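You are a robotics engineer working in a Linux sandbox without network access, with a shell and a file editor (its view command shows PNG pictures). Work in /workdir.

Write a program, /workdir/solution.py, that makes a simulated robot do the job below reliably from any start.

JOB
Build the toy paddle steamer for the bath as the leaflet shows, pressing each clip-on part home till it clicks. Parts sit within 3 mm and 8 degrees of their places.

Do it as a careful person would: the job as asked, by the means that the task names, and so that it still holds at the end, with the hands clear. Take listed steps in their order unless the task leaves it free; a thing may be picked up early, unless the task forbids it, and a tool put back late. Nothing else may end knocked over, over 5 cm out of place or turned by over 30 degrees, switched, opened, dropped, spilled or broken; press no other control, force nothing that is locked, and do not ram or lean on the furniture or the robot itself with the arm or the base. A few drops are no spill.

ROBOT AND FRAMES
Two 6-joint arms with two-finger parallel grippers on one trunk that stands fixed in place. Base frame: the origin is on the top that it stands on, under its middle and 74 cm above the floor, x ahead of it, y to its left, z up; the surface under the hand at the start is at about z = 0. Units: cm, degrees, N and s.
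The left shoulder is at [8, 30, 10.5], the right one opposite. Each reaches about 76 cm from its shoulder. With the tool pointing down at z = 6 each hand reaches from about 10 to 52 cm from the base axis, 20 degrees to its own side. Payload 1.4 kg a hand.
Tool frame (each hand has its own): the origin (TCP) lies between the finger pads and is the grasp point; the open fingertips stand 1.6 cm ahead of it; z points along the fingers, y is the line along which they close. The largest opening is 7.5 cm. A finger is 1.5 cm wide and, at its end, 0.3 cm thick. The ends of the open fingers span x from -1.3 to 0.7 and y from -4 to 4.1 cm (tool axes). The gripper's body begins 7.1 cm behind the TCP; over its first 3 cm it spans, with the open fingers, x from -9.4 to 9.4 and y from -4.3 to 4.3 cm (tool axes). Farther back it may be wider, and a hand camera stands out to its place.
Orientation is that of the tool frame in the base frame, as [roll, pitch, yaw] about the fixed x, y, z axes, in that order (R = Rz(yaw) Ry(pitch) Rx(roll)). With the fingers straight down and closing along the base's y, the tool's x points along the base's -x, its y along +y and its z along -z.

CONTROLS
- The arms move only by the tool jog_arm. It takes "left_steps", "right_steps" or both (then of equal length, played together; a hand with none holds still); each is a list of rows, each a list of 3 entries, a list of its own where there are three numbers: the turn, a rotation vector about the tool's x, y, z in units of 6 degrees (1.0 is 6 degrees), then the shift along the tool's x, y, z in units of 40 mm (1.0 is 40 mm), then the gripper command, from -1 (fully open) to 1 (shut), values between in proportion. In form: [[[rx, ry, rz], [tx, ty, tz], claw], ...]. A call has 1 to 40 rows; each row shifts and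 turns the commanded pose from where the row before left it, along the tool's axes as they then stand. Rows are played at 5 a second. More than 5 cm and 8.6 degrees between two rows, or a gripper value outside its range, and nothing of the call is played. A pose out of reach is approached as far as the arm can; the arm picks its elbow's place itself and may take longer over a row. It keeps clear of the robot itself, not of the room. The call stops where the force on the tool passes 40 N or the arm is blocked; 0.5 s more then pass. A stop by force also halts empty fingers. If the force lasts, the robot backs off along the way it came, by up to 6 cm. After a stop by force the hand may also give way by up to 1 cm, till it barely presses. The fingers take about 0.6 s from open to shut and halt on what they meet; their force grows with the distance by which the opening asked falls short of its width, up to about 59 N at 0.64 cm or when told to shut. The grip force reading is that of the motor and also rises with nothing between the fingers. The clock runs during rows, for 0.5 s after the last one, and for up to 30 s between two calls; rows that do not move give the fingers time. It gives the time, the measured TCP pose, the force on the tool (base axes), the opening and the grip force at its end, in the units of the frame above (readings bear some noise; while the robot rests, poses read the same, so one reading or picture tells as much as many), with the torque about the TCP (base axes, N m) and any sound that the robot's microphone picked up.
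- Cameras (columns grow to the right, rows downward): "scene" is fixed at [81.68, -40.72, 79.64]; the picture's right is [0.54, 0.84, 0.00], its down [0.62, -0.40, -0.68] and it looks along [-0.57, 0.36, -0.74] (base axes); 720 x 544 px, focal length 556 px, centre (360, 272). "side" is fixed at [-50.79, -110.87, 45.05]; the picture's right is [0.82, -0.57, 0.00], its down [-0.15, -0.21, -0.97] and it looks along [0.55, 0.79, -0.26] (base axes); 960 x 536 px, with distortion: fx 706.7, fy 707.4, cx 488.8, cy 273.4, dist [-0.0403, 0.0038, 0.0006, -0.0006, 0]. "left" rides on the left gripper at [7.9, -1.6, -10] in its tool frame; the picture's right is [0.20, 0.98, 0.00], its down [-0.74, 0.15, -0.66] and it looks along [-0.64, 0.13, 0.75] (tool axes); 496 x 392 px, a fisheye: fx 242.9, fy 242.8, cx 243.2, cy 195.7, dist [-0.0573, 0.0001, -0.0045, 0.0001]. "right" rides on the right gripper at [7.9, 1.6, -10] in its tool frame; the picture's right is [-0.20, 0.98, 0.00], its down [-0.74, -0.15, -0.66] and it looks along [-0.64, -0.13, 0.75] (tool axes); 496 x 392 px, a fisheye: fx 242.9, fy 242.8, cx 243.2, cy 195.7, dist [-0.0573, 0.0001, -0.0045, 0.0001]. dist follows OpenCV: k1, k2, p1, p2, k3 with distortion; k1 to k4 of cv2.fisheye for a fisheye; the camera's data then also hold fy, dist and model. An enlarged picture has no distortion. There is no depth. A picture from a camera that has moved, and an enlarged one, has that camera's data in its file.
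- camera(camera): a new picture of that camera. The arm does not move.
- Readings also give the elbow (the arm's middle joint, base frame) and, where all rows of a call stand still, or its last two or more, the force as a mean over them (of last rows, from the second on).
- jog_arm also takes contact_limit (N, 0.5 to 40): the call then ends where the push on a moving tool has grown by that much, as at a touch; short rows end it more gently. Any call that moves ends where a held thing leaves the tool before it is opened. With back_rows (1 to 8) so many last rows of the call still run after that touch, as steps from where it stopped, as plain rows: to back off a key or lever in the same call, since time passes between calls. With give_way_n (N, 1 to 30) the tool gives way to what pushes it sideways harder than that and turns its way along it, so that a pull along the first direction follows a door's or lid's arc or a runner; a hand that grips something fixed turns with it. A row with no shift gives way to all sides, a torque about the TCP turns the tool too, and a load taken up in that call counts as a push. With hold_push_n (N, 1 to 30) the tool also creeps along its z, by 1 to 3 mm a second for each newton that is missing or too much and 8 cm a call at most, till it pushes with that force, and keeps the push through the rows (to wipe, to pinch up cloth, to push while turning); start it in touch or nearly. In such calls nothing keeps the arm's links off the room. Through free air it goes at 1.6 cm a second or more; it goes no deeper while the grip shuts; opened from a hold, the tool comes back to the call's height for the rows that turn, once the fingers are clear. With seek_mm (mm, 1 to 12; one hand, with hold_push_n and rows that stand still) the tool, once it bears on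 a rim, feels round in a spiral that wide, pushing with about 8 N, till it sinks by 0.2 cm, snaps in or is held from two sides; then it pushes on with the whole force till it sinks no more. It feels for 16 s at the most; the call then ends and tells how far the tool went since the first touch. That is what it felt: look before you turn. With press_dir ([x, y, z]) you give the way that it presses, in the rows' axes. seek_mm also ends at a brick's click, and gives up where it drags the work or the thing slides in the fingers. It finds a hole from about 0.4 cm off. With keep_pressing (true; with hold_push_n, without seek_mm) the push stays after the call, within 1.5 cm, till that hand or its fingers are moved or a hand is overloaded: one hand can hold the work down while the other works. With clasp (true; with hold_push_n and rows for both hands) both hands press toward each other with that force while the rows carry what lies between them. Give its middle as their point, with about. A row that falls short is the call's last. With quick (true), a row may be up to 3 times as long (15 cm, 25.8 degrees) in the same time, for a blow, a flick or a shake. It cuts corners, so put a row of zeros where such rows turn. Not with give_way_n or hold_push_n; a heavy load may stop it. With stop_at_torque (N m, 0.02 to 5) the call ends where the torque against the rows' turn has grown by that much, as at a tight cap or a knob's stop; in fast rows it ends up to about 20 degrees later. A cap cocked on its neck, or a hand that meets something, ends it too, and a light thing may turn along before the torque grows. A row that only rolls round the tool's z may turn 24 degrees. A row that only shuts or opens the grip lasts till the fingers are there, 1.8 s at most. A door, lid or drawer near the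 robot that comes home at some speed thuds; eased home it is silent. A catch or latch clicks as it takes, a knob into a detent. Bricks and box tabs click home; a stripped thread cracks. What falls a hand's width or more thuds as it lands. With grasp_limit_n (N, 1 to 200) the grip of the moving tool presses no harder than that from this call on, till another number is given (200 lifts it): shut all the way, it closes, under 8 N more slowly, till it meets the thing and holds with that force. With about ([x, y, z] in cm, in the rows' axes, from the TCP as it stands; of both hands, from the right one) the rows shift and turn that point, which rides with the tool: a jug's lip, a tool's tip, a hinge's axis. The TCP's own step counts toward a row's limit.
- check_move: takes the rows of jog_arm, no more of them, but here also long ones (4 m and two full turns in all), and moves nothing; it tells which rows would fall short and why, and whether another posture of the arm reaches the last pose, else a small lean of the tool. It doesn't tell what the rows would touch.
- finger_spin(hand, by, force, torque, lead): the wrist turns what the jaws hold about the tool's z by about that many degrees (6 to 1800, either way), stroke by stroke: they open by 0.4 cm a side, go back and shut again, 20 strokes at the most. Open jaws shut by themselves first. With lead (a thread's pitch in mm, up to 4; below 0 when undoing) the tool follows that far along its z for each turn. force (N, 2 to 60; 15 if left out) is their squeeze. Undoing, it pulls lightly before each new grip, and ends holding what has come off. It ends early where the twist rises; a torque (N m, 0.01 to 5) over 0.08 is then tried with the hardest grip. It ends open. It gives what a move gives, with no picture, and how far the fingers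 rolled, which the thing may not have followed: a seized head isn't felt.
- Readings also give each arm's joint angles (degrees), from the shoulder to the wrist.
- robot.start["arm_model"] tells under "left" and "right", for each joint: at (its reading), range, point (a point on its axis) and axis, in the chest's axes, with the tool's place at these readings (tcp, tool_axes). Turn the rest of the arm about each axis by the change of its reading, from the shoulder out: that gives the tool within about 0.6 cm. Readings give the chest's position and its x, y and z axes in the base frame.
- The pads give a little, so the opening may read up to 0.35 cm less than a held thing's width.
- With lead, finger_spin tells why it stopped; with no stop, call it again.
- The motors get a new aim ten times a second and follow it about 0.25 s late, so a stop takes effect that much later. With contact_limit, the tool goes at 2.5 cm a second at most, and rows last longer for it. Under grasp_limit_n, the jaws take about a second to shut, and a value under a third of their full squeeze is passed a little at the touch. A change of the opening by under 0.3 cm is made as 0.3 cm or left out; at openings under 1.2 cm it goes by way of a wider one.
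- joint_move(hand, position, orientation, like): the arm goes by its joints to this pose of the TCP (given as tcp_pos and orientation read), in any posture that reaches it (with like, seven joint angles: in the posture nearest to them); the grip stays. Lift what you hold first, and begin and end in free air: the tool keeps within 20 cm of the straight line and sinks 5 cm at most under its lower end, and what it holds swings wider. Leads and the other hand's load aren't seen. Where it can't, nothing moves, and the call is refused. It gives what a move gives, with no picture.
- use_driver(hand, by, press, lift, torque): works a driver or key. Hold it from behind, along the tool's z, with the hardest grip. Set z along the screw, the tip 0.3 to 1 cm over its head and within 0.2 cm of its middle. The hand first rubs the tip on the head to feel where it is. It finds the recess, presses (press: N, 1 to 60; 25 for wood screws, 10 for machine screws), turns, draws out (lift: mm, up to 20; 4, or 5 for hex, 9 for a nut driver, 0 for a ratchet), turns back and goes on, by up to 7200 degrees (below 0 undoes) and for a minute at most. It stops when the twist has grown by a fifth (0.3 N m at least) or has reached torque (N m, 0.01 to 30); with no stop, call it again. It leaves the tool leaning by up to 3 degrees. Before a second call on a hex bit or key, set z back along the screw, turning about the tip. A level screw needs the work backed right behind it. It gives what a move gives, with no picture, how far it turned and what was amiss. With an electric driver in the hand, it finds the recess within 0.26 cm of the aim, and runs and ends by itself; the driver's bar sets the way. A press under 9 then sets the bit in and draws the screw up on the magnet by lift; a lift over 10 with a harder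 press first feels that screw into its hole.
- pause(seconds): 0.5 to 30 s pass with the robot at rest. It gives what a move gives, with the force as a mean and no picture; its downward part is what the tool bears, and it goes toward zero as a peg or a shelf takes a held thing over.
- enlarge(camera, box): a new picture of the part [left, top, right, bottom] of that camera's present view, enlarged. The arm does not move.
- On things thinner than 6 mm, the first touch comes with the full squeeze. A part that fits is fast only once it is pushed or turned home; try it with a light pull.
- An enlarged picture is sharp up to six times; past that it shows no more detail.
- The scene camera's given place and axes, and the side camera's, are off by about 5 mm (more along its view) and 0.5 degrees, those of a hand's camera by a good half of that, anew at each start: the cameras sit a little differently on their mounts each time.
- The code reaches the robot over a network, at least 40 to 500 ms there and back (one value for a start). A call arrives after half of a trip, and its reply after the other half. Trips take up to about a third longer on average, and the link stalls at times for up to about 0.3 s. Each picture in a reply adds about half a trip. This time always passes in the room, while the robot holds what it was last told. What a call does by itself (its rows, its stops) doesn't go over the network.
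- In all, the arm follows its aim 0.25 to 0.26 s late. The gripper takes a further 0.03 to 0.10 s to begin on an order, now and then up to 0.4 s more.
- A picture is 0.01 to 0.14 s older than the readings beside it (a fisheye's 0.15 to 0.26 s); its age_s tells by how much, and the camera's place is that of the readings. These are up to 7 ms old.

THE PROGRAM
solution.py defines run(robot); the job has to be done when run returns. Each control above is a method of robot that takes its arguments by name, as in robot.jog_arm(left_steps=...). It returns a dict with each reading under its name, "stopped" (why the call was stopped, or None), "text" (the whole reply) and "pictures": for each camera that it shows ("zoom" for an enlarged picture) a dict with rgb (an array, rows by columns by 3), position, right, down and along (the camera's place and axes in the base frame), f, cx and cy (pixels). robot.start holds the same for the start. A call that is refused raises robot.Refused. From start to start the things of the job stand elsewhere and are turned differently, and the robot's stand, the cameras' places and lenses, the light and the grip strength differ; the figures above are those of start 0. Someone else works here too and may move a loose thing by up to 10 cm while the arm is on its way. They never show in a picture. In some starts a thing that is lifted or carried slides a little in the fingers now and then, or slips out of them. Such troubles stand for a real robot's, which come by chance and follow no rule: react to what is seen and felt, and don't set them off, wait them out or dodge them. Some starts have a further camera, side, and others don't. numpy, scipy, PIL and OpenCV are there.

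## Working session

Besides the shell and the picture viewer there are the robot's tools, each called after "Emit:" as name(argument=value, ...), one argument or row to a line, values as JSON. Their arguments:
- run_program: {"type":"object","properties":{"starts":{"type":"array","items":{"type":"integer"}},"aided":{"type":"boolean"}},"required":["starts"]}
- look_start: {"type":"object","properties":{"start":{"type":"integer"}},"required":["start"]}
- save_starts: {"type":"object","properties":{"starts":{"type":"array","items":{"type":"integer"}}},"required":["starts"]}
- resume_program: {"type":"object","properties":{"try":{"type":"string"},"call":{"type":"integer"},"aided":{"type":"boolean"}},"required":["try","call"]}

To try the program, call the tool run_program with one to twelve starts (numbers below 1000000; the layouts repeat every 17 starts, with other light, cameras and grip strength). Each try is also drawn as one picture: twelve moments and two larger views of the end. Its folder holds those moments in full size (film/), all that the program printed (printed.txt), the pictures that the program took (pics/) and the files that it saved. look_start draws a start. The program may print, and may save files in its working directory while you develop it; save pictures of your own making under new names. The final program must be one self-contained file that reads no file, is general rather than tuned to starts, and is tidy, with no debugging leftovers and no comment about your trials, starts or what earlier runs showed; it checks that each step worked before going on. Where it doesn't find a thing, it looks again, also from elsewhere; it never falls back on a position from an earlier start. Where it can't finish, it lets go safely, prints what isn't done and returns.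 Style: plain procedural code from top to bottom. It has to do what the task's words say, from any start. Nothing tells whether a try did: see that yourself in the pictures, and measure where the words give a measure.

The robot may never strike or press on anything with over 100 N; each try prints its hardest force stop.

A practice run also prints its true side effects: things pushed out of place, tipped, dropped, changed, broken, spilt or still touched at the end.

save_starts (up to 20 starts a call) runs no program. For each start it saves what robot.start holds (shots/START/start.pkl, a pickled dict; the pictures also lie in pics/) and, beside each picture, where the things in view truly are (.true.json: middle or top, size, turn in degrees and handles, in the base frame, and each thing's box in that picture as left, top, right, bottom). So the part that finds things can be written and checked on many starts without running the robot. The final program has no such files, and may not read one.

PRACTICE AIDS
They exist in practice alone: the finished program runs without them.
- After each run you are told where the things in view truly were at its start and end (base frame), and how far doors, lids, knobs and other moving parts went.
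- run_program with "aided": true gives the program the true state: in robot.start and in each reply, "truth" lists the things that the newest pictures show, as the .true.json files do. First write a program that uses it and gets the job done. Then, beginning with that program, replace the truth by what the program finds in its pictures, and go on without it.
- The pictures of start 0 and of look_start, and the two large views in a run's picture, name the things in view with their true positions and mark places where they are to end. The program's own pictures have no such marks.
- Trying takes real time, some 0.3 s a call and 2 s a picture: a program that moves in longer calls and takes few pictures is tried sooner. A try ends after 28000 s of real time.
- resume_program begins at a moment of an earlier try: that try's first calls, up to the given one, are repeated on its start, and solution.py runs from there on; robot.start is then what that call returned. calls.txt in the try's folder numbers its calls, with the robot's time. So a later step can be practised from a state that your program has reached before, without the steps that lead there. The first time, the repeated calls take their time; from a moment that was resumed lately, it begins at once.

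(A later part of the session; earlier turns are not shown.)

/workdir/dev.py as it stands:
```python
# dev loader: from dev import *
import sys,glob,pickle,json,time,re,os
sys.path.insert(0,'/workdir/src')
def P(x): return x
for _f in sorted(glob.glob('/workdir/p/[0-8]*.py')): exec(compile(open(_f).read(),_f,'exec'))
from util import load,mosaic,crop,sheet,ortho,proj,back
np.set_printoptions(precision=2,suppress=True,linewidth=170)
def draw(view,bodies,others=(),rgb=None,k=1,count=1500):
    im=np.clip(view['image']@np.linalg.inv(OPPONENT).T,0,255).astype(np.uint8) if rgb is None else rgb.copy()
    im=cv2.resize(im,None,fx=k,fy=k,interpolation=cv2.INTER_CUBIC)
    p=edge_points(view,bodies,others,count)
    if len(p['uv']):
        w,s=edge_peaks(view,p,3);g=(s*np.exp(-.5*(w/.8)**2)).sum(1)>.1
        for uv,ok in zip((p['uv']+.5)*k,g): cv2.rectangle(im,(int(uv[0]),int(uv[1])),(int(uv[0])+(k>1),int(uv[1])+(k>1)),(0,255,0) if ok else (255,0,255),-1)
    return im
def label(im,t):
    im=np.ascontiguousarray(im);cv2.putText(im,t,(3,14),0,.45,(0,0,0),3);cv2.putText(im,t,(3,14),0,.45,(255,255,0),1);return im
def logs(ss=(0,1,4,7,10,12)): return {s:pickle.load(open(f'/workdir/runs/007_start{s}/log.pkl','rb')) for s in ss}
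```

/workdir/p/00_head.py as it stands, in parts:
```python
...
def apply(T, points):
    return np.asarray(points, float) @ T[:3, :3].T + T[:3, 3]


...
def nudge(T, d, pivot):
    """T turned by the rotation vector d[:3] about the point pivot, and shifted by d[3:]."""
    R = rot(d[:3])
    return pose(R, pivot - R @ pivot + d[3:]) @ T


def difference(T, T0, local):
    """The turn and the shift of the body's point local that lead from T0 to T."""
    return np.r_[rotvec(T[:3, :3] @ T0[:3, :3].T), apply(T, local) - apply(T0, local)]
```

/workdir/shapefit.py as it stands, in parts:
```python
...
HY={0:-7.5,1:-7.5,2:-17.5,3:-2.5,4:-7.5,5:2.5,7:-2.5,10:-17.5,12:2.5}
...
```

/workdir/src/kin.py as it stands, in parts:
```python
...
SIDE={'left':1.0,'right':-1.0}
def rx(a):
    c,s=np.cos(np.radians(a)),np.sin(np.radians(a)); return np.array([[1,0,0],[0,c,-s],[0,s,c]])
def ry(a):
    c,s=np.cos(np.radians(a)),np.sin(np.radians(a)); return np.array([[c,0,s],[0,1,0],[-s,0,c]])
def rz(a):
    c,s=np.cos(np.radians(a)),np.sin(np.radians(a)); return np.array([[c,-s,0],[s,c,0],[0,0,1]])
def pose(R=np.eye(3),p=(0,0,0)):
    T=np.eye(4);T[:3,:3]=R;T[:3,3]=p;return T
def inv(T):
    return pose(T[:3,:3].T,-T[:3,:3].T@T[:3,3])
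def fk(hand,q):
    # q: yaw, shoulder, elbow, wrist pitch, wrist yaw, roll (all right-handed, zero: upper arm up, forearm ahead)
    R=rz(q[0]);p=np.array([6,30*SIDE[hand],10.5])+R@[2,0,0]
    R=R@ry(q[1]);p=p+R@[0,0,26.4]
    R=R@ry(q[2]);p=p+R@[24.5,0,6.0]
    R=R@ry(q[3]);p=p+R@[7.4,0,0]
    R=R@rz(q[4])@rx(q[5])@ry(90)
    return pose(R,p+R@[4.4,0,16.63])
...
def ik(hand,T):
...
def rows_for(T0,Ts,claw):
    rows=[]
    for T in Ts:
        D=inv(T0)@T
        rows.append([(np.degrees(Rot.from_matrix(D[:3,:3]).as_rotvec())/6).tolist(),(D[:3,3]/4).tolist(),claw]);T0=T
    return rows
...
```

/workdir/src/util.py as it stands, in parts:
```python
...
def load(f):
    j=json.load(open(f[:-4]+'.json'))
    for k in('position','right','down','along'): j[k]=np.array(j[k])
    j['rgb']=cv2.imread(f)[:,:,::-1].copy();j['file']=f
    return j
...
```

```bash
cd /workdir; cat > t10.py <<'E'
from shapefit import *
import kin
from scipy.optimize import least_squares
D=[o for o in pickle.load(open('v/arm.pkl','rb')) if o['sup']>.7];M=pickle.load(open('v/mounts.pkl','rb'))
def chain(hand,q):
    R=rz(q[0]);p=np.array([6,30*kin.SIDE[hand],10.5]);P=[p];A=[np.array([0,0,1.])];p=p+R@[2,0,0]
    P.append(p);A.append(R[:,1]);R=R@ry(q[1]);p=p+R@[0,0,26.4]
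    P.append(p);A.append(R[:,1]);R=R@ry(q[2]);p=p+R@[24.5,0,6.0]
    P.append(p);A.append(R[:,1]);R=R@ry(q[3]);p=p+R@[7.4,0,0]
    P.append(p);A.append(R[:,2]);R=R@rz(q[4]);P.append(p);A.append(R[:,0]);R=R@rx(q[5])@ry(90)
    return np.array(P),np.array(A),pose(R,p+R@[4.4,0,16.63])
def grav(h,q):
    P,A,T=chain(h,q);ms=[(1,(P[1]+P[2])/2,1.2),(2,(P[2]+P[3])/2,1.),(3,P[4],.4),(5,apply(T,[-4,0,-10]),.8)]
    return np.array([sum(m*np.cross(c-P[j],[0,0,-.098])@A[j] for k,c,m in ms if k>=j) for j in range(6)])
if __name__=='__main__':
  for s in (0,1,4,7,10,12):
    for h in('left','right'):
        d=[o for o in D if o['s']==s and o['h']==h];B0=pose(rz(-90),(42.45,HY[s],.9));E=[]
        for o in d:
            T=B0@o['C']@inv(M[s,h]);q=kin.ik(h,T);E.append(np.r_[q-o['q'],difference(T,o['T'],np.zeros(3))[3:]])
        E=np.array(E);print(s,h,len(d),E.mean(0),E.std(0))
  print(np.std([o['q'] for o in d],0),np.mean([grav(h,o['q']) for o in d],0),np.std([grav(h,o['q']) for o in d],0))
E
python t10.py
```

```text
Traceback (most recent call last):
  File "/workdir/t10.py", line 20, in <module>
    T=B0@o['C']@inv(M[s,h]);q=kin.ik(h,T);E.append(np.r_[q-o['q'],difference(T,o['T'],np.zeros(3))[3:]])
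                                                         ~^~~~~~~
TypeError: unsupported operand type(s) for -: 'NoneType' and 'float'
```

```bash
cd /workdir; sed -i "s/q=kin.ik(h,T);E.append(np.r_\[q-o\['q'\],/P,A,T0=chain(h,o['q']);J=np.r_[A.T,np.cross(A,T0[:3,3]-P).T];dq=np.degrees(np.linalg.solve(J,difference(T,o['T'],np.zeros(3))));E.append(np.r_[dq,/" t10.py; python t10.py
```

```text
0 left 5 [  5.53  11.59 -19.23   8.24  -1.9    2.16   4.86   0.66  -0.67] [0.27 1.84 3.6  1.81 0.29 0.29 0.06 0.03 0.04]
0 right 9 [ -4.82  17.85 -26.9   14.06   1.23  -3.71   5.15  -1.03  -0.74] [1.37 1.91 3.41 1.88 0.41 1.35 0.12 0.34 0.2 ]
1 left 22 [-1.31 -2.14  4.52 -3.52  2.47 -1.99 -0.23 -0.52 -0.09] [0.14 1.41 3.02 1.8  0.29 0.1  0.15 0.09 0.08]
1 right 22 [ 0.52 -0.69  2.29 -2.58 -0.82  0.85  0.12  0.31 -0.48] [0.42 0.48 0.77 0.48 0.5  0.4  0.11 0.26 0.06]
4 left 21 [-0.76  0.36  0.45 -0.46  1.52  0.57 -0.11 -0.22 -0.51] [0.15 1.03 2.22 1.64 0.37 0.17 0.09 0.1  0.08]
4 right 22 [-0.16  1.32 -0.99  1.66 -0.87 -0.22 -0.07 -0.45 -0.47] [0.27 0.69 1.23 0.92 0.36 0.23 0.07 0.13 0.08]
7 left 22 [-0.09 -3.03  6.03 -4.62 -1.21 -1.84 -0.33 -0.38 -0.24] [0.21 1.1  2.3  1.47 0.27 0.16 0.14 0.1  0.19]
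7 right 20 [-0.52  0.37  0.36  0.56  0.55  2.66 -0.14 -0.24 -0.45] [0.18 0.89 1.77 1.22 0.26 0.15 0.17 0.14 0.2 ]
10 left 21 [-0.1  -1.82  4.42 -2.96 -0.08 -0.52 -0.07 -0.12 -0.4 ] [0.12 1.3  2.76 1.65 0.33 0.11 0.07 0.07 0.13]
10 right 21 [-1.03  3.26 -3.97  3.93  0.78 -3.24  0.25 -0.67 -0.68] [0.17 0.82 1.77 1.13 0.27 0.15 0.21 0.12 0.15]
12 left 21 [ 0.5   3.16 -4.27  4.91  2.15 -3.35  0.06  0.99 -0.61] [0.17 0.95 1.8  1.18 0.3  0.21 0.16 0.2  0.09]
12 right 21 [  2.34  -9.03  16.93 -12.18  -2.93   4.36  -0.76   1.11   0.09] [0.31 4.05 8.39 4.37 0.32 0.28 0.27 0.18 0.22]
[ 6.17  5.96  8.99  3.88  1.22 43.03] [0.   9.21 4.32 0.41 0.   0.  ] [0.   0.56 0.09 0.11 0.03 0.  ]
```

```bash
cd /workdir; cat > t11.py <<'E'
from t10 import *
for o in D: o['g']=grav(o['h'],o['q'])
def solve(s,use,verbose=True):
    d=[o for o in D if o['s']==s];B0=pose(rz(-90),(37.45 if s==0 else 42.45,HY[s],.9))
    sig=np.r_[[1e-4,1e-4,.02],[2,2,.02]];one=np.r_[[2.]*6,np.radians([.4]*3),[.1]*3,[use.get('sag',1e-6)]*6,[use.get('gain',1e-6)]*6,np.radians([use.get('base',1e-6)]*3),[use.get('base',1e-6)]*3];sig=np.r_[sig,one,one];n=len(one)
    def res(z):
        x=z*sig;B=nudge(B0,x[:6],B0[:3,3]);out=[]
        for o in d:
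            y=x[6:6+n] if o['h']=='left' else x[6+n:];q=o['q']+y[:6]+y[12:18]*o['g']+y[18:24]*o['q']
            T=nudge(chain(o['h'],q)[2],y[24:30],np.array([6,30*kin.SIDE[o['h']],0]));m=nudge(M[s,o['h']],y[6:12],np.zeros(3))
            e=difference(B@o['C']@inv(m),T,np.zeros(3));out.append(np.r_[np.degrees(e[:3])/.2,e[3:]/.05])
        return np.r_[np.ravel(out),z]
    f=least_squares(res,np.zeros(len(sig)),max_nfev=6);x=f.x*sig;R=f.fun[:6*len(d)].reshape(-1,6)*np.r_[[.2]*3,[.05]*3]
    print(s,use,'rms',np.sqrt((R**2).mean(0)),'cost %.0f'%(2*f.cost/len(d)*10),'boat',np.degrees(x[2]).round(2),x[3:5])
    if verbose:
        for y in(x[6:6+n],x[6+n:]): print('   off',y[:6],'mount',np.degrees(y[6:9]),y[9:12],'sag',y[12:18] if 'sag' in use else '')
    return d,R
if __name__=='__main__':
  for s in(1,4,7,10,12):
    solve(s,{});solve(s,{'sag':.5},0);solve(s,{'gain':.02},0);solve(s,{'base':.5},0)
E
python t11.py
```

```text
1 {} rms [0.14 0.11 0.15 0.05 0.06 0.07] cost 63 boat -0.02 [0.75 0.05]
   off [-0.53  1.04 -1.02 -1.12  1.88 -1.17] mount [-0.45  0.04 -0.07] [ 0.03  0.02 -0.13] sag 
   off [ 0.13  0.5   0.56 -2.35 -0.55  0.31] mount [0.24 0.47 0.17] [-0.2  -0.13  0.  ] sag 
1 {'sag': 0.5} rms [0.13 0.11 0.15 0.05 0.06 0.06] cost 58 boat 0.13 [0.66 0.12]
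1 {'gain': 0.02} rms [0.14 0.11 0.14 0.05 0.06 0.06] cost 53 boat 0.16 [0.53 0.18]
1 {'base': 0.5} rms [0.12 0.1  0.13 0.05 0.06 0.05] cost 51 boat 0.01 [ 0.54 -0.04]
4 {} rms [0.17 0.13 0.16 0.06 0.07 0.08] cost 83 boat -1.15 [-0.16 -0.46]
   off [-0.98  1.45 -1.12  0.03  0.71  1.34] mount [-0.67 -0.14  0.08] [ 0.03 -0.02 -0.18] sag 
   off [-0.78  0.52  0.27  1.46 -0.57  0.36] mount [ 0.61 -0.23 -0.02] [ 0.04  0.02 -0.04] sag 
4 {'sag': 0.5} rms [0.16 0.13 0.16 0.06 0.07 0.07] cost 76 boat -0.99 [-0.19 -0.37]
4 {'gain': 0.02} rms [0.16 0.13 0.15 0.06 0.07 0.08] cost 76 boat -1.18 [-0.23 -0.55]
4 {'base': 0.5} rms [0.11 0.11 0.14 0.06 0.07 0.05] cost 59 boat -0.75 [-0.44 -0.33]
7 {} rms [0.14 0.12 0.14 0.08 0.07 0.1 ] cost 99 boat -1.22 [ 0.63 -0.72]
   off [ 0.06  0.93 -0.44 -1.95 -2.01 -0.61] mount [-0.6  -0.01  0.04] [-0.04 -0.04 -0.13] sag 
   off [-1.97  0.61  0.29  0.39  1.11  2.44] mount [ 0.58 -0.24 -0.01] [ 0.03  0.09 -0.13] sag 
7 {'sag': 0.5} rms [0.13 0.11 0.14 0.08 0.07 0.09] cost 92 boat -1.2 [ 0.65 -0.69]
7 {'gain': 0.02} rms [0.13 0.12 0.12 0.06 0.07 0.1 ] cost 85 boat -1.32 [ 0.36 -0.83]
7 {'base': 0.5} rms [0.11 0.1  0.12 0.06 0.07 0.06] cost 57 boat -0.85 [ 0.09 -0.51]
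10 {} rms [0.15 0.14 0.13 0.05 0.06 0.09] cost 78 boat -1.39 [-0.74 -0.84]
   off [-0.92  0.26  0.65 -1.09 -0.65 -0.09] mount [-0.47 -0.22  0.07] [-0.04 -0.05 -0.03] sag 
   off [-1.71  0.45  0.55  2.13  0.89 -2.5 ] mount [ 0.39  0.3  -0.07] [ 0.08 -0.04 -0.02] sag 
10 {'sag': 0.5} rms [0.14 0.13 0.13 0.05 0.06 0.09] cost 75 boat -1.33 [-0.74 -0.82]
10 {'gain': 0.02} rms [0.14 0.13 0.11 0.05 0.06 0.09] cost 73 boat -1.41 [-0.88 -0.85]
10 {'base': 0.5} rms [0.13 0.11 0.12 0.05 0.06 0.05] cost 50 boat -0.82 [-0.88 -0.5 ]
12 {} rms [0.25 0.19 0.13 0.07 0.09 0.16] cost 190 boat 3.6 [0.63 2.2 ]
   off [ 3.48  0.58  0.06  3.26  1.66 -3.88] mount [-0.69 -0.13 -0.16] [ 0.01 -0.01  0.  ] sag 
   off [ 3.32  1.9  -2.58 -3.43 -1.91  1.94] mount [ 0.32 -0.08 -0.13] [ 0.06  0.12 -0.04] sag 
12 {'sag': 0.5} rms [0.25 0.18 0.13 0.07 0.09 0.15] cost 186 boat 3.54 [0.68 2.11]
12 {'gain': 0.02} rms [0.25 0.18 0.12 0.07 0.09 0.15] cost 182 boat 3.46 [0.57 2.02]
12 {'base': 0.5} rms [0.24 0.19 0.12 0.07 0.09 0.15] cost 173 boat 1.99 [0.55 1.41]
```

```bash
cd /workdir
cat > solution.py <<'E'
import numpy as np, sys, pickle
sys.path.insert(0,'/workdir/src')
from kin import *
def run(robot):
    rng=np.random.default_rng(1);LOG=[];H=('left','right')
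    for q0 in ([10,15,-5,62,0,0],[25,-5,10,65,20,50]):
        Q={h:np.array(q0,float)*[SIDE[h],1,1,1,SIDE[h],SIDE[h]] for h in H}
        for h in H:
            T=fk(h,Q[h]);r=robot.joint_move(hand=h,position=T[:3,3].tolist(),orientation=Rot.from_matrix(T[:3,:3]).as_euler('xyz',degrees=True).tolist())
        def go(d,tag,n=1,rest=0):
            a={}
            for h in H:
                a[h+'_steps']=rows_for(fk(h,Q[h]),[fk(h,Q[h]+d*min(k/n,1)) for k in range(1,n+1+rest)],-1);Q[h]=Q[h]+d
            r=robot.jog_arm(**a);LOG.append((tag,{h:Q[h].copy() for h in H},{k:v for k,v in r.items() if k!='pictures'}))
        z=np.zeros(6);go(z,'rest');go(z,'rest',rest=3)
        s=np.array([.12,.12,.12,.3,.4,.4])
        for sg in(1,-1,1):
            for k in range(12): go(sg*s,'ramp')
        go(z,'rest');go(z,'rest',rest=3)
        for k in range(14): go(rng.normal(size=6)*s*4,'rand',2,k%2*2)
        for k in range(4):
            d=rng.normal(size=6)*4;go(d,'big',5);go(z,'rest');go(-d,'big',5,2)
    print(r['text']);pickle.dump(LOG,open('log.pkl','wb'))
E
```

```text
(no output)
```

Emit:
run_program(
  starts=[1,4,7],
)

```text
start 1: the program ran to its end; ended at 164 s after 136 calls; force stops 0; side effects: none; picture: runs/008_start1/film.png
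truly, at the start (base frame, cm): ballast weight middle [53.1, 30.9, 1.6], turned 6.0 degrees; clockwork motor middle [45.8, 34.0, 3.2], turned -34.0 degrees; paddle shaft middle [36.5, 11.6, 3.5], turned 64.0 degrees; boat deck middle [28.6, -7.5, 2.5], turned -90.0 degrees; life ring middle [24.3, 10.4, 1.3], turned 78.0 degrees; life ring middle [23.7, 34.9, 0.4], turned 81.0 degrees; cargo barrel middle [45.7, 24.6, 2.2], turned -96.0 degrees; lookout basket middle [29.3, 26.6, 1.7], turned 14.0 degrees; winding knob middle [38.7, 25.1, 1.5], turned -37.0 degrees; boat cabin middle [47.4, -30.0, 2.9], turned -90.0 degrees; paddle guard middle [32.1, -31.6, 2.1], turned -136.0 degrees; boat funnel middle [40.8, -23.1, 1.9], turned 90.0 degrees; paddle guard middle [16.1, -12.7, 1.2], turned -92.0 degrees; boat funnel middle [48.3, -50.5, 1.0], turned 79.0 degrees; wheelhouse middle [42.3, -47.0, 2.1], turned 29.0 degrees; wheelhouse roof middle [31.2, -24.0, 1.7], turned 91.0 degrees
truly, at the end (base frame, cm): ballast weight middle [53.1, 30.9, 1.6], turned 6.0 degrees; clockwork motor middle [45.8, 34.0, 3.2], turned -34.0 degrees; paddle shaft middle [36.5, 11.6, 3.5], turned 64.0 degrees; boat deck middle [28.6, -7.5, 2.5], turned -90.0 degrees; life ring middle [24.3, 10.4, 1.3], turned 78.0 degrees; life ring middle [23.7, 34.9, 0.4], turned 81.0 degrees; cargo barrel middle [45.7, 24.6, 2.2], turned -96.0 degrees; lookout basket middle [29.3, 26.6, 1.7], turned 14.0 degrees; winding knob middle [38.7, 25.1, 1.5], turned -37.0 degrees; boat cabin middle [47.4, -30.0, 2.9], turned -90.0 degrees; paddle guard middle [32.1, -31.6, 2.1], turned -136.0 degrees; boat funnel middle [40.8, -23.1, 1.9], turned 90.0 degrees; paddle guard middle [16.1, -12.7, 1.2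], turned -92.0 degrees; boat funnel middle [48.3, -50.5, 1.0], turned 79.0 degrees; wheelhouse middle [42.3, -47.0, 2.1], turned 29.0 degrees; wheelhouse roof middle [31.2, -24.0, 1.7], turned 91.0 degrees
time_s: 83.8
left_tcp_pos: [28.98, 50.3, 18.99]
left_orientation: [152.6, -1.3, 159.2]
left_wrist_force: [1.9, 2.3, 1.6]
left_wrist_torque: [-0.05, -0.04, 0.03]
left_finger_gap: 7.5
left_gripper_force: 0.1
left_joint angles: [-24.9, -4.7, 0.0, 99.8, 65.4, 109.6, -49.4]
left_elbow: [5.81, 29.89, 36.8]
right_tcp_pos: [28.96, -49.74, 18.68]
right_orientation: [-153.7, 0.8, -161.3]
right_wrist_force: [2.1, -0.9, 2.4]
right_wrist_torque: [0.13, 0.0, -0.01]
right_finger_gap: 7.5
right_gripper_force: 0.1
right_joint angles: [-24.9, -4.9, 0.0, 100.0, 65.7, 108.2, -46.6]
right_elbow: [5.8, -29.91, 36.8]
chest position: [0.01, 0.01, 10.49]
chest axes: [[1.0, 0.0, 0.0], [0.0, 1.0, 0.0], [0.0, 0.0, 1.0]]

start 4: the program ran to its end; ended at 151 s after 136 calls; force stops 0; side effects: none; picture: runs/008_start4/film.png
truly, at the start (base frame, cm): ballast weight middle [32.5, 15.8, 2.1], turned 106.0 degrees; clockwork motor middle [47.3, 28.6, 3.6], turned 102.0 degrees; paddle shaft middle [43.4, 13.4, 3.5], turned -90.0 degrees; boat deck middle [28.6, -7.5, 2.5], turned -90.0 degrees; life ring middle [16.5, 7.7, 0.4], turned 96.0 degrees; life ring middle [10.0, 16.0, 0.4], turned 135.0 degrees; cargo barrel middle [52.5, 17.4, 1.3], turned -107.0 degrees; lookout basket middle [27.3, 31.3, 1.7], turned 3.0 degrees; winding knob middle [38.3, 26.5, 1.5], turned -157.0 degrees; boat cabin middle [47.6, -33.1, 2.9], turned 79.0 degrees; paddle guard middle [36.3, -36.2, 2.1], turned 179.0 degrees; boat funnel middle [50.0, -18.0, 1.9], turned 164.0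 degrees; paddle guard middle [17.1, -19.4, 1.2], turned 140.0 degrees; boat funnel middle [45.2, -43.7, 1.9], turned -33.0 degrees; wheelhouse middle [50.6, -42.6, 2.4], turned 161.0 degrees; wheelhouse roof middle [31.9, -24.6, 1.7], turned 23.0 degrees
truly, at the end (base frame, cm): ballast weight middle [32.5, 15.8, 2.1], turned 106.0 degrees; clockwork motor middle [47.3, 28.6, 3.6], turned 102.0 degrees; paddle shaft middle [43.4, 13.4, 3.5], turned -90.0 degrees; boat deck middle [28.6, -7.5, 2.5], turned -90.0 degrees; life ring middle [16.5, 7.7, 0.4], turned 96.0 degrees; life ring middle [10.0, 16.0, 0.4], turned 135.0 degrees; cargo barrel middle [52.5, 17.4, 1.3], turned -107.0 degrees; lookout basket middle [27.3, 31.3, 1.7], turned 3.0 degrees; winding knob middle [38.3, 26.5, 1.5], turned -157.0 degrees; boat cabin middle [47.6, -33.1, 2.9], turned 79.0 degrees; paddle guard middle [36.3, -36.2, 2.1], turned 179.0 degrees; boat funnel middle [50.0, -18.0, 1.9], turned 164.0 degrees; paddle guard middle [17.1, -19.4, 1.2], turned 140.0 degrees; boat funnel middle [45.2, -43.7, 1.9], turned -33.0 degrees; wheelhouse middle [50.6, -42.6, 2.4], turned 161.0 degrees; wheelhouse roof middle [31.9, -24.6, 1.7], turned 23.0 degrees
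time_s: 76.9
left_tcp_pos: [28.89, 50.23, 18.9]
left_orientation: [152.7, -1.4, 159.3]
left_wrist_force: [2.1, 0.8, 0.5]
left_wrist_torque: [-0.11, 0.03, 0.03]
left_finger_gap: 7.49
left_gripper_force: 0.2
left_joint angles: [-24.9, -4.8, 0.0, 100.0, 65.5, 109.6, -49.3]
left_elbow: [5.79, 29.91, 36.79]
right_tcp_pos: [29.03, -49.82, 18.71]
right_orientation: [-153.7, 0.6, -161.4]
right_wrist_force: [1.9, -1.4, 1.8]
right_wrist_torque: [0.07, -0.01, -0.01]
right_finger_gap: 7.49
right_gripper_force: 0.0
right_joint angles: [-25.0, -4.6, 0.0, 99.6, 65.8, 108.3, -46.6]
right_elbow: [5.89, -29.89, 36.78]
chest position: [0.0, -0.01, 10.5]
chest axes: [[1.0, 0.0, 0.0], [0.0, 1.0, 0.0], [0.0, 0.0, 1.0]]

start 7: the program ran to its end; ended at 144 s after 136 calls; force stops 0; side effects: none; picture: runs/008_start7/film.png
truly, at the start (base frame, cm): ballast weight middle [53.9, 38.0, 1.3], turned -56.0 degrees; clockwork motor middle [47.4, 26.0, 3.6], turned -90.0 degrees; paddle shaft middle [43.4, 18.4, 3.5], turned -90.0 degrees; boat deck middle [28.6, -2.5, 2.5], turned -90.0 degrees; life ring middle [28.8, 26.9, 1.3], turned -35.0 degrees; life ring middle [29.2, 41.8, 0.4], turned -105.0 degrees; cargo barrel middle [36.8, 29.6, 2.2], turned 142.0 degrees; lookout basket middle [14.4, 16.1, 0.8], turned -161.0 degrees; winding knob middle [38.2, 34.9, 1.5], turned -87.0 degrees; boat cabin middle [47.4, -25.0, 2.9], turned -90.0 degrees; paddle guard middle [31.4, -24.5, 2.4], turned -90.0 degrees; boat funnel middle [42.0, -24.9, 1.9], turned -80.0 degrees; paddle guard middle [16.2, -4.9, 1.2], turned 85.0 degrees; boat funnel middle [40.6, -34.5, 1.9], turned 22.0 degrees; wheelhouse middle [36.7, -40.4, 2.4], turned 48.0 degrees; wheelhouse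 roof middle [49.8, -42.3, 1.3], turned 49.0 degrees
truly, at the end (base frame, cm): ballast weight middle [53.9, 38.0, 1.3], turned -56.0 degrees; clockwork motor middle [47.4, 26.0, 3.6], turned -90.0 degrees; paddle shaft middle [43.4, 18.4, 3.5], turned -90.0 degrees; boat deck middle [28.6, -2.5, 2.5], turned -90.0 degrees; life ring middle [28.8, 26.9, 1.3], turned -35.0 degrees; life ring middle [29.2, 41.8, 0.4], turned -105.0 degrees; cargo barrel middle [36.8, 29.6, 2.2], turned 142.0 degrees; lookout basket middle [14.4, 16.1, 0.8], turned -161.0 degrees; winding knob middle [38.2, 34.9, 1.5], turned -87.0 degrees; boat cabin middle [47.4, -25.0, 2.9], turned -90.0 degrees; paddle guard middle [31.4, -24.5, 2.4], turned -90.0 degrees; boat funnel middle [42.0, -24.9, 1.9], turned -80.0 degrees; paddle guard middle [16.2, -4.9, 1.2], turned 85.0 degrees; boat funnel middle [40.6, -34.5, 1.9], turned 22.0 degrees; wheelhouse middle [36.7, -40.4, 2.4], turned 48.0 degrees; wheelhouse roof middle [49.8, -42.3, 1.3], turned 49.0 degrees
time_s: 73.9
left_tcp_pos: [28.92, 50.32, 18.99]
left_orientation: [152.8, -1.2, 159.4]
left_wrist_force: [3.4, 0.0, 2.6]
left_wrist_torque: [-0.08, 0.0, 0.02]
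left_finger_gap: 7.5
left_gripper_force: 0.1
left_joint angles: [-25.1, -4.7, 0.0, 99.7, 65.6, 109.4, -49.4]
left_elbow: [5.79, 29.89, 36.8]
right_tcp_pos: [28.9, -49.81, 18.69]
right_orientation: [-153.6, 0.6, -161.3]
right_wrist_force: [1.9, -0.1, 1.9]
right_wrist_torque: [0.06, -0.01, -0.02]
right_finger_gap: 7.5
right_gripper_force: 0.2
right_joint angles: [-25.0, -4.9, 0.0, 100.0, 65.7, 108.4, -46.7]
right_elbow: [5.72, -29.92, 36.79]
chest position: [0.01, 0.02, 10.5]
chest axes: [[1.0, 0.0, 0.0], [0.0, 1.0, 0.0], [0.0, 0.0, 1.0]]
```

```bash
cd /workdir; ls; ls p src runs; wc -l p/*.py src/*.py dev.py
```

```text
dev.py
p
pics
rep.py
runs
shapefit.py
shots
solution.py
src
start0
t1.py
t10.py
t11.py
t2.py
t3.py
t4.py
t5.py
t6.py
t7.py
t8.py
t9.py
v
p:
00_head.py
10_mesh.py
20_shapes.py
25_parts.py
30_fit.py
35_search.py

runs:
002_start3
003_start5
004_start5
005_start2
005_start3
005_start4
005_start7
006_start4
007_start0
007_start1
007_start10
007_start12
007_start4
007_start7
008_start1
008_start4
008_start7

src:
__pycache__
kin.py
kin0.py
util.py
   93 p/00_head.py
  107 p/10_mesh.py
  158 p/20_shapes.py
    9 p/25_parts.py
  202 p/30_fit.py
  200 p/35_search.py
   51 src/kin.py
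   21 src/kin0.py
   42 src/util.py
   18 dev.py
  901 total
```

```bash
cd /workdir; cat p/00_head.py p/10_mesh.py p/25_parts.py; cat src/kin.py; cat solution.py
```

```text
"""Builds the toy paddle steamer with two arms, guided by models of its parts that are fitted to camera pictures.

Lengths are in cm and angles in degrees. A pose is a 4x4 matrix. The boat's frame has x toward the bow and z up.
"""
import os

for _name in ("OPENBLAS_NUM_THREADS", "OMP_NUM_THREADS"):
    os.environ.setdefault(_name, "1")

import cv2
import numpy as np
from scipy.spatial import ConvexHull, cKDTree
from scipy.spatial.transform import Rotation

cv2.setNumThreads(1)


# ---------------------------------------------------------------- poses

def rx(a):
    c, s = np.cos(np.radians(a)), np.sin(np.radians(a))
    return np.array([[1, 0, 0], [0, c, -s], [0, s, c]])


def ry(a):
    c, s = np.cos(np.radians(a)), np.sin(np.radians(a))
    return np.array([[c, 0, s], [0, 1, 0], [-s, 0, c]])


def rz(a):
    c, s = np.cos(np.radians(a)), np.sin(np.radians(a))
    return np.array([[c, -s, 0], [s, c, 0], [0, 0, 1]])


def pose(R=None, p=(0, 0, 0)):
    T = np.eye(4)
    if R is not None:
        T[:3, :3] = R
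    T[:3, 3] = p
    return T


def shift(x, y, z):
    return pose(None, (x, y, z))


def inv(T):
    return pose(T[:3, :3].T, -T[:3, :3].T @ T[:3, 3])


def apply(T, points):
    return np.asarray(points, float) @ T[:3, :3].T + T[:3, 3]


def rot(vector):
    return Rotation.from_rotvec(vector).as_matrix()


def rotvec(R):
    return Rotation.from_matrix(R).as_rotvec()


def angle(R):
    return np.degrees(np.arccos(np.clip((np.trace(R[:3, :3]) - 1) / 2, -1, 1)))


def norm(v):
    return np.linalg.norm(v, axis=-1)


def unit(v):
    return np.asarray(v, float) / np.maximum(norm(v), 1e-12)[..., None]


def turn_between(a, b):
    """The smallest rotation that takes direction a to direction b."""
    axis = np.cross(a, b)
    if norm(axis) < 1e-9:
        return np.eye(3) if np.dot(a, b) > 0 else rot(np.pi * unit(np.cross(a, [0.6, 0.7, 0.4])))
    return rot(unit(axis) * np.arctan2(norm(axis), np.dot(a, b)))


def nudge(T, d, pivot):
    """T turned by the rotation vector d[:3] about the point pivot, and shifted by d[3:]."""
    R = rot(d[:3])
    return pose(R, pivot - R @ pivot + d[3:]) @ T


def difference(T, T0, local):
    """The turn and the shift of the body's point local that lead from T0 to T."""
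    return np.r_[rotvec(T[:3, :3] @ T0[:3, :3].T), apply(T, local) - apply(T0, local)]


# ---------------------------------------------------------------- meshes

COLOURS = ("none", "blue", "green", "steel", "white", "red", "tan", "black", "cream", "brown", "yellow", "teal",
           "orange", "purple", "glass", "wood", "mat", "hand")


def lathe(profile, colours, n=28):
    """A solid of revolution; the profile (radius, height) runs up its outside."""
    a = np.arange(n) * 2 * np.pi / n
    colours = [colours] * len(profile) if isinstance(colours, str) else colours
    V, rings, F, C = [], [], [], []
    for k, (r, z) in enumerate(profile):
        if k and profile[k] == profile[0]:
            rings.append(rings[0])
        elif r == 0:
            rings.append([len(V)] * n)
            V.append((0, 0, z))
        else:
            rings.append(list(range(len(V), len(V) + n)))
            V.extend(zip(1.004 * r * np.cos(a), 1.004 * r * np.sin(a), [z] * n))
    for low, high, colour in zip(rings, rings[1:], colours):
        for i in range(n):
            for f in ((low[i - 1], low[i], high[i]), (low[i - 1], high[i], high[i - 1])):
                if len(set(f)) == 3:
                    F.append(f)
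                    C.append(COLOURS.index(colour))
    return np.array(V, float), np.array(F), np.array(C)


def convex(points, colour):
    V = np.array(points, float)
    hull = ConvexHull(V)
    F = hull.simplices.copy()
    flipped = (np.cross(V[F[:, 1]] - V[F[:, 0]], V[F[:, 2]] - V[F[:, 0]]) * hull.equations[:, :3]).sum(1) < 0
    F[flipped] = F[flipped, ::-1]
    return V, F, np.full(len(F), COLOURS.index(colour))


def prism(outline, z0, z1, colour):
    return convex([(x, y, z) for z in (z0, z1) for x, y in outline], colour)


def slab(outline, y0, y1, colour):
    return convex([(x, y, z) for y in (y0, y1) for x, z in outline], colour)


def box(x0, x1, y0, y1, z0, z1, colour, bevel=0):
    corners = [(x + i * bevel * u, y + j * bevel * v, z + k * bevel * w)
               for x, i in ((x0, 1), (x1, -1)) for y, j in ((y0, 1), (y1, -1)) for z, k in ((z0, 1), (z1, -1))
               for u, v, w in (((0, 1, 1), (1, 0, 1), (1, 1, 0)) if bevel else ((0, 0, 0),))]
    return convex(corners, colour)


def pin(x, y, r, z0, z1, colour, chamfer=0.08):
    return put(lathe([(0, z0), (r, z0), (r, z1 - chamfer), (r - chamfer, z1), (0, z1)], colour, 20), shift(x, y, 0))


def patch(outline, colour):
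    """A flat mark that faces up; its outline runs counter-clockwise."""
    n = len(outline)
    return (np.array([(x, y, 0.003) for x, y in outline]), np.array([(0, i, i + 1) for i in range(1, n - 1)]),
            np.full(n - 2, COLOURS.index(colour)))


def spot(r, colour):
    return patch([(r * np.cos(a), r * np.sin(a)) for a in np.arange(20) * np.pi / 10], colour)


def oblong(w, h, colour):
    return patch([(-w / 2, -h / 2), (w / 2, -h / 2), (w / 2, h / 2), (-w / 2, h / 2)], colour)


def put(solid, T):
    return apply(T, solid[0]), solid[1], solid[2]


def twice(*solids):
    """The solids and their copies turned half round z."""
    return [put(s, pose(rz(a))) for s in solids for a in (0, 180)]


def mirrored(*solids):
    """The solids and their mirror images across y = 0."""
    return list(solids) + [(V * [1, -1, 1], F[:, ::-1], C) for V, F, C in solids]


def mesh(solids):
    """Joins solids and lists their edges, each with the faces on its two sides."""
    starts = np.cumsum([0] + [len(s[0]) for s in solids])
    V = np.vstack([s[0] for s in solids])
    F = np.vstack([s[1] + k for s, k in zip(solids, starts)])
    C = np.concatenate([s[2] for s in solids])
    cross = np.cross(V[F[:, 1]] - V[F[:, 0]], V[F[:, 2]] - V[F[:, 0]])
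    N = unit(cross)
    sides = {}
    for k, (a, b, c) in enumerate(F.tolist()):
        for edge in ((a, b), (b, c), (c, a)):
            sides.setdefault((min(edge), max(edge)), []).append(k)
    E, EF = np.array(list(sides)), np.array([(f[0], f[-1]) for f in sides.values()])
    bend = (N[EF[:, 0]] * N[EF[:, 1]]).sum(1)
    sharp = (bend < 0.94) | (C[EF[:, 0]] != C[EF[:, 1]]) | (EF[:, 0] == EF[:, 1])
    keep = sharp | (bend < 0.9999)
    middle = (V.min(0) + V.max(0)) / 2
    return dict(V=V, F=F, C=C, N=N, area=norm(cross) / 2, E=E[keep], EF=EF[keep], sharp=sharp[keep],
                middle=middle, radius=norm(V - middle).max())


SHAPES = {name: mesh(solids) for name, solids in dict(
    hull=hull_shape(), deck=deck_shape(), motor=motor_shape(), ballast=ballast_shape(), shaft=shaft_shape(),
    mast=mast_shape(), lantern=lantern_shape(), barrel=barrel_shape(), knob=knob_shape(), cabin=cabin_shape(),
    guard=guard_shape(), wheelhouse=wheelhouse_shape(), funnel=funnel_shape(), ring=ring_shape(), roof=roof_shape(),
    basket=basket_shape(), flag=flag_shape(), board=board_shape()).items()}
ROUND = ("mast", "lantern", "barrel", "funnel", "ring", "roof", "basket")
HERE = np.eye(4)


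import numpy as np
from scipy.spatial.transform import Rotation as Rot
SIDE={'left':1.0,'right':-1.0}
def rx(a):
    c,s=np.cos(np.radians(a)),np.sin(np.radians(a)); return np.array([[1,0,0],[0,c,-s],[0,s,c]])
def ry(a):
    c,s=np.cos(np.radians(a)),np.sin(np.radians(a)); return np.array([[c,0,s],[0,1,0],[-s,0,c]])
def rz(a):
    c,s=np.cos(np.radians(a)),np.sin(np.radians(a)); return np.array([[c,-s,0],[s,c,0],[0,0,1]])
def pose(R=np.eye(3),p=(0,0,0)):
    T=np.eye(4);T[:3,:3]=R;T[:3,3]=p;return T
def inv(T):
    return pose(T[:3,:3].T,-T[:3,:3].T@T[:3,3])
def fk(hand,q):
    # q: yaw, shoulder, elbow, wrist pitch, wrist yaw, roll (all right-handed, zero: upper arm up, forearm ahead)
    R=rz(q[0]);p=np.array([6,30*SIDE[hand],10.5])+R@[2,0,0]
    R=R@ry(q[1]);p=p+R@[0,0,26.4]
    R=R@ry(q[2]);p=p+R@[24.5,0,6.0]
    R=R@ry(q[3]);p=p+R@[7.4,0,0]
    R=R@rz(q[4])@rx(q[5])@ry(90)
    return pose(R,p+R@[4.4,0,16.63])
def joints_of(r,hand):
    a=r[hand+'_joint angles'];s=SIDE[hand]
    return np.array([-s*a[0],a[1],a[3]-90,a[4],s*(a[5]-90),-s*a[6]])
def ik(hand,T):
    R=T[:3,:3];W=T[:3,3]-R@[4.4,0,16.63]-[6,30*SIDE[hand],10.5]
    q0=np.degrees(np.arctan2(W[1],W[0]));M=rz(-q0)@R@ry(-90)
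    q4=np.degrees(np.arcsin(np.clip(M[1,0],-1,1)));pt=np.arctan2(-M[2,0],M[0,0]);q5=np.degrees(np.arctan2(-M[1,2],M[1,1]))
    u=np.hypot(W[0],W[1])-2-7.4*np.cos(pt);v=W[2]+7.4*np.sin(pt);L1,L2=26.4,np.hypot(24.5,6);d=np.hypot(u,v)
    c=(L1*L1+d*d-L2*L2)/(2*L1*d)
    if abs(c)>1: return None
    q1=np.arctan2(u,v)-np.arccos(c)
    f=np.arctan2(-(v-L1*np.cos(q1)),u-L1*np.sin(q1))+np.arctan2(6,24.5)
    return np.array([q0,np.degrees(q1),np.degrees(f-q1),np.degrees(pt-f),q4,q5])
def tcp(r,hand):
    return pose(Rot.from_euler('xyz',r[hand+'_orientation'],degrees=True).as_matrix(),r[hand+'_tcp_pos'])
def rows_for(T0,Ts,claw):
    rows=[]
    for T in Ts:
        D=inv(T0)@T
        rows.append([(np.degrees(Rot.from_matrix(D[:3,:3]).as_rotvec())/6).tolist(),(D[:3,3]/4).tolist(),claw]);T0=T
    return rows
def line(T0,T1,step=3.0,turn=7.0):
    rv=Rot.from_matrix(T0[:3,:3].T@T1[:3,:3]).as_rotvec();d=T1[:3,3]-T0[:3,3]
    n=max(1,int(np.ceil(max(np.linalg.norm(d)/step,np.degrees(np.linalg.norm(rv))/turn))))
    return [pose(T0[:3,:3]@Rot.from_rotvec(rv*k/n).as_matrix(),T0[:3,3]+d*k/n) for k in range(1,n+1)]
QLO=np.array([-140,-85,-85,-85,-85,-115.]);QHI=np.array([140,115,82,85,85,115.])
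def ok(q): return q is not None and (q>QLO).all() and (q<QHI).all()
CAM={h:pose(np.array([[.2*s,.98,0],[-.74,.15*s,-.66],[-.64,.13*s,.75]]).T,(7.9,-1.6*s,-10)) for h,s in SIDE.items()}
def toolR(az,tilt,roll):
    return rz(az)@ry(90-tilt)@rx(roll)@ry(90)
import numpy as np, sys, pickle
sys.path.insert(0,'/workdir/src')
from kin import *
def run(robot):
    rng=np.random.default_rng(1);LOG=[];H=('left','right')
    for q0 in ([10,15,-5,62,0,0],[25,-5,10,65,20,50]):
        Q={h:np.array(q0,float)*[SIDE[h],1,1,1,SIDE[h],SIDE[h]] for h in H}
        for h in H:
            T=fk(h,Q[h]);r=robot.joint_move(hand=h,position=T[:3,3].tolist(),orientation=Rot.from_matrix(T[:3,:3]).as_euler('xyz',degrees=True).tolist())
        def go(d,tag,n=1,rest=0):
            a={}
            for h in H:
                a[h+'_steps']=rows_for(fk(h,Q[h]),[fk(h,Q[h]+d*min(k/n,1)) for k in range(1,n+1+rest)],-1);Q[h]=Q[h]+d
            r=robot.jog_arm(**a);LOG.append((tag,{h:Q[h].copy() for h in H},{k:v for k,v in r.items() if k!='pictures'}))
        z=np.zeros(6);go(z,'rest');go(z,'rest',rest=3)
        s=np.array([.12,.12,.12,.3,.4,.4])
        for sg in(1,-1,1):
            for k in range(12): go(sg*s,'ramp')
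        go(z,'rest');go(z,'rest',rest=3)
        for k in range(14): go(rng.normal(size=6)*s*4,'rand',2,k%2*2)
        for k in range(4):
            d=rng.normal(size=6)*4;go(d,'big',5);go(z,'rest');go(-d,'big',5,2)
    print(r['text']);pickle.dump(LOG,open('log.pkl','wb'))
```

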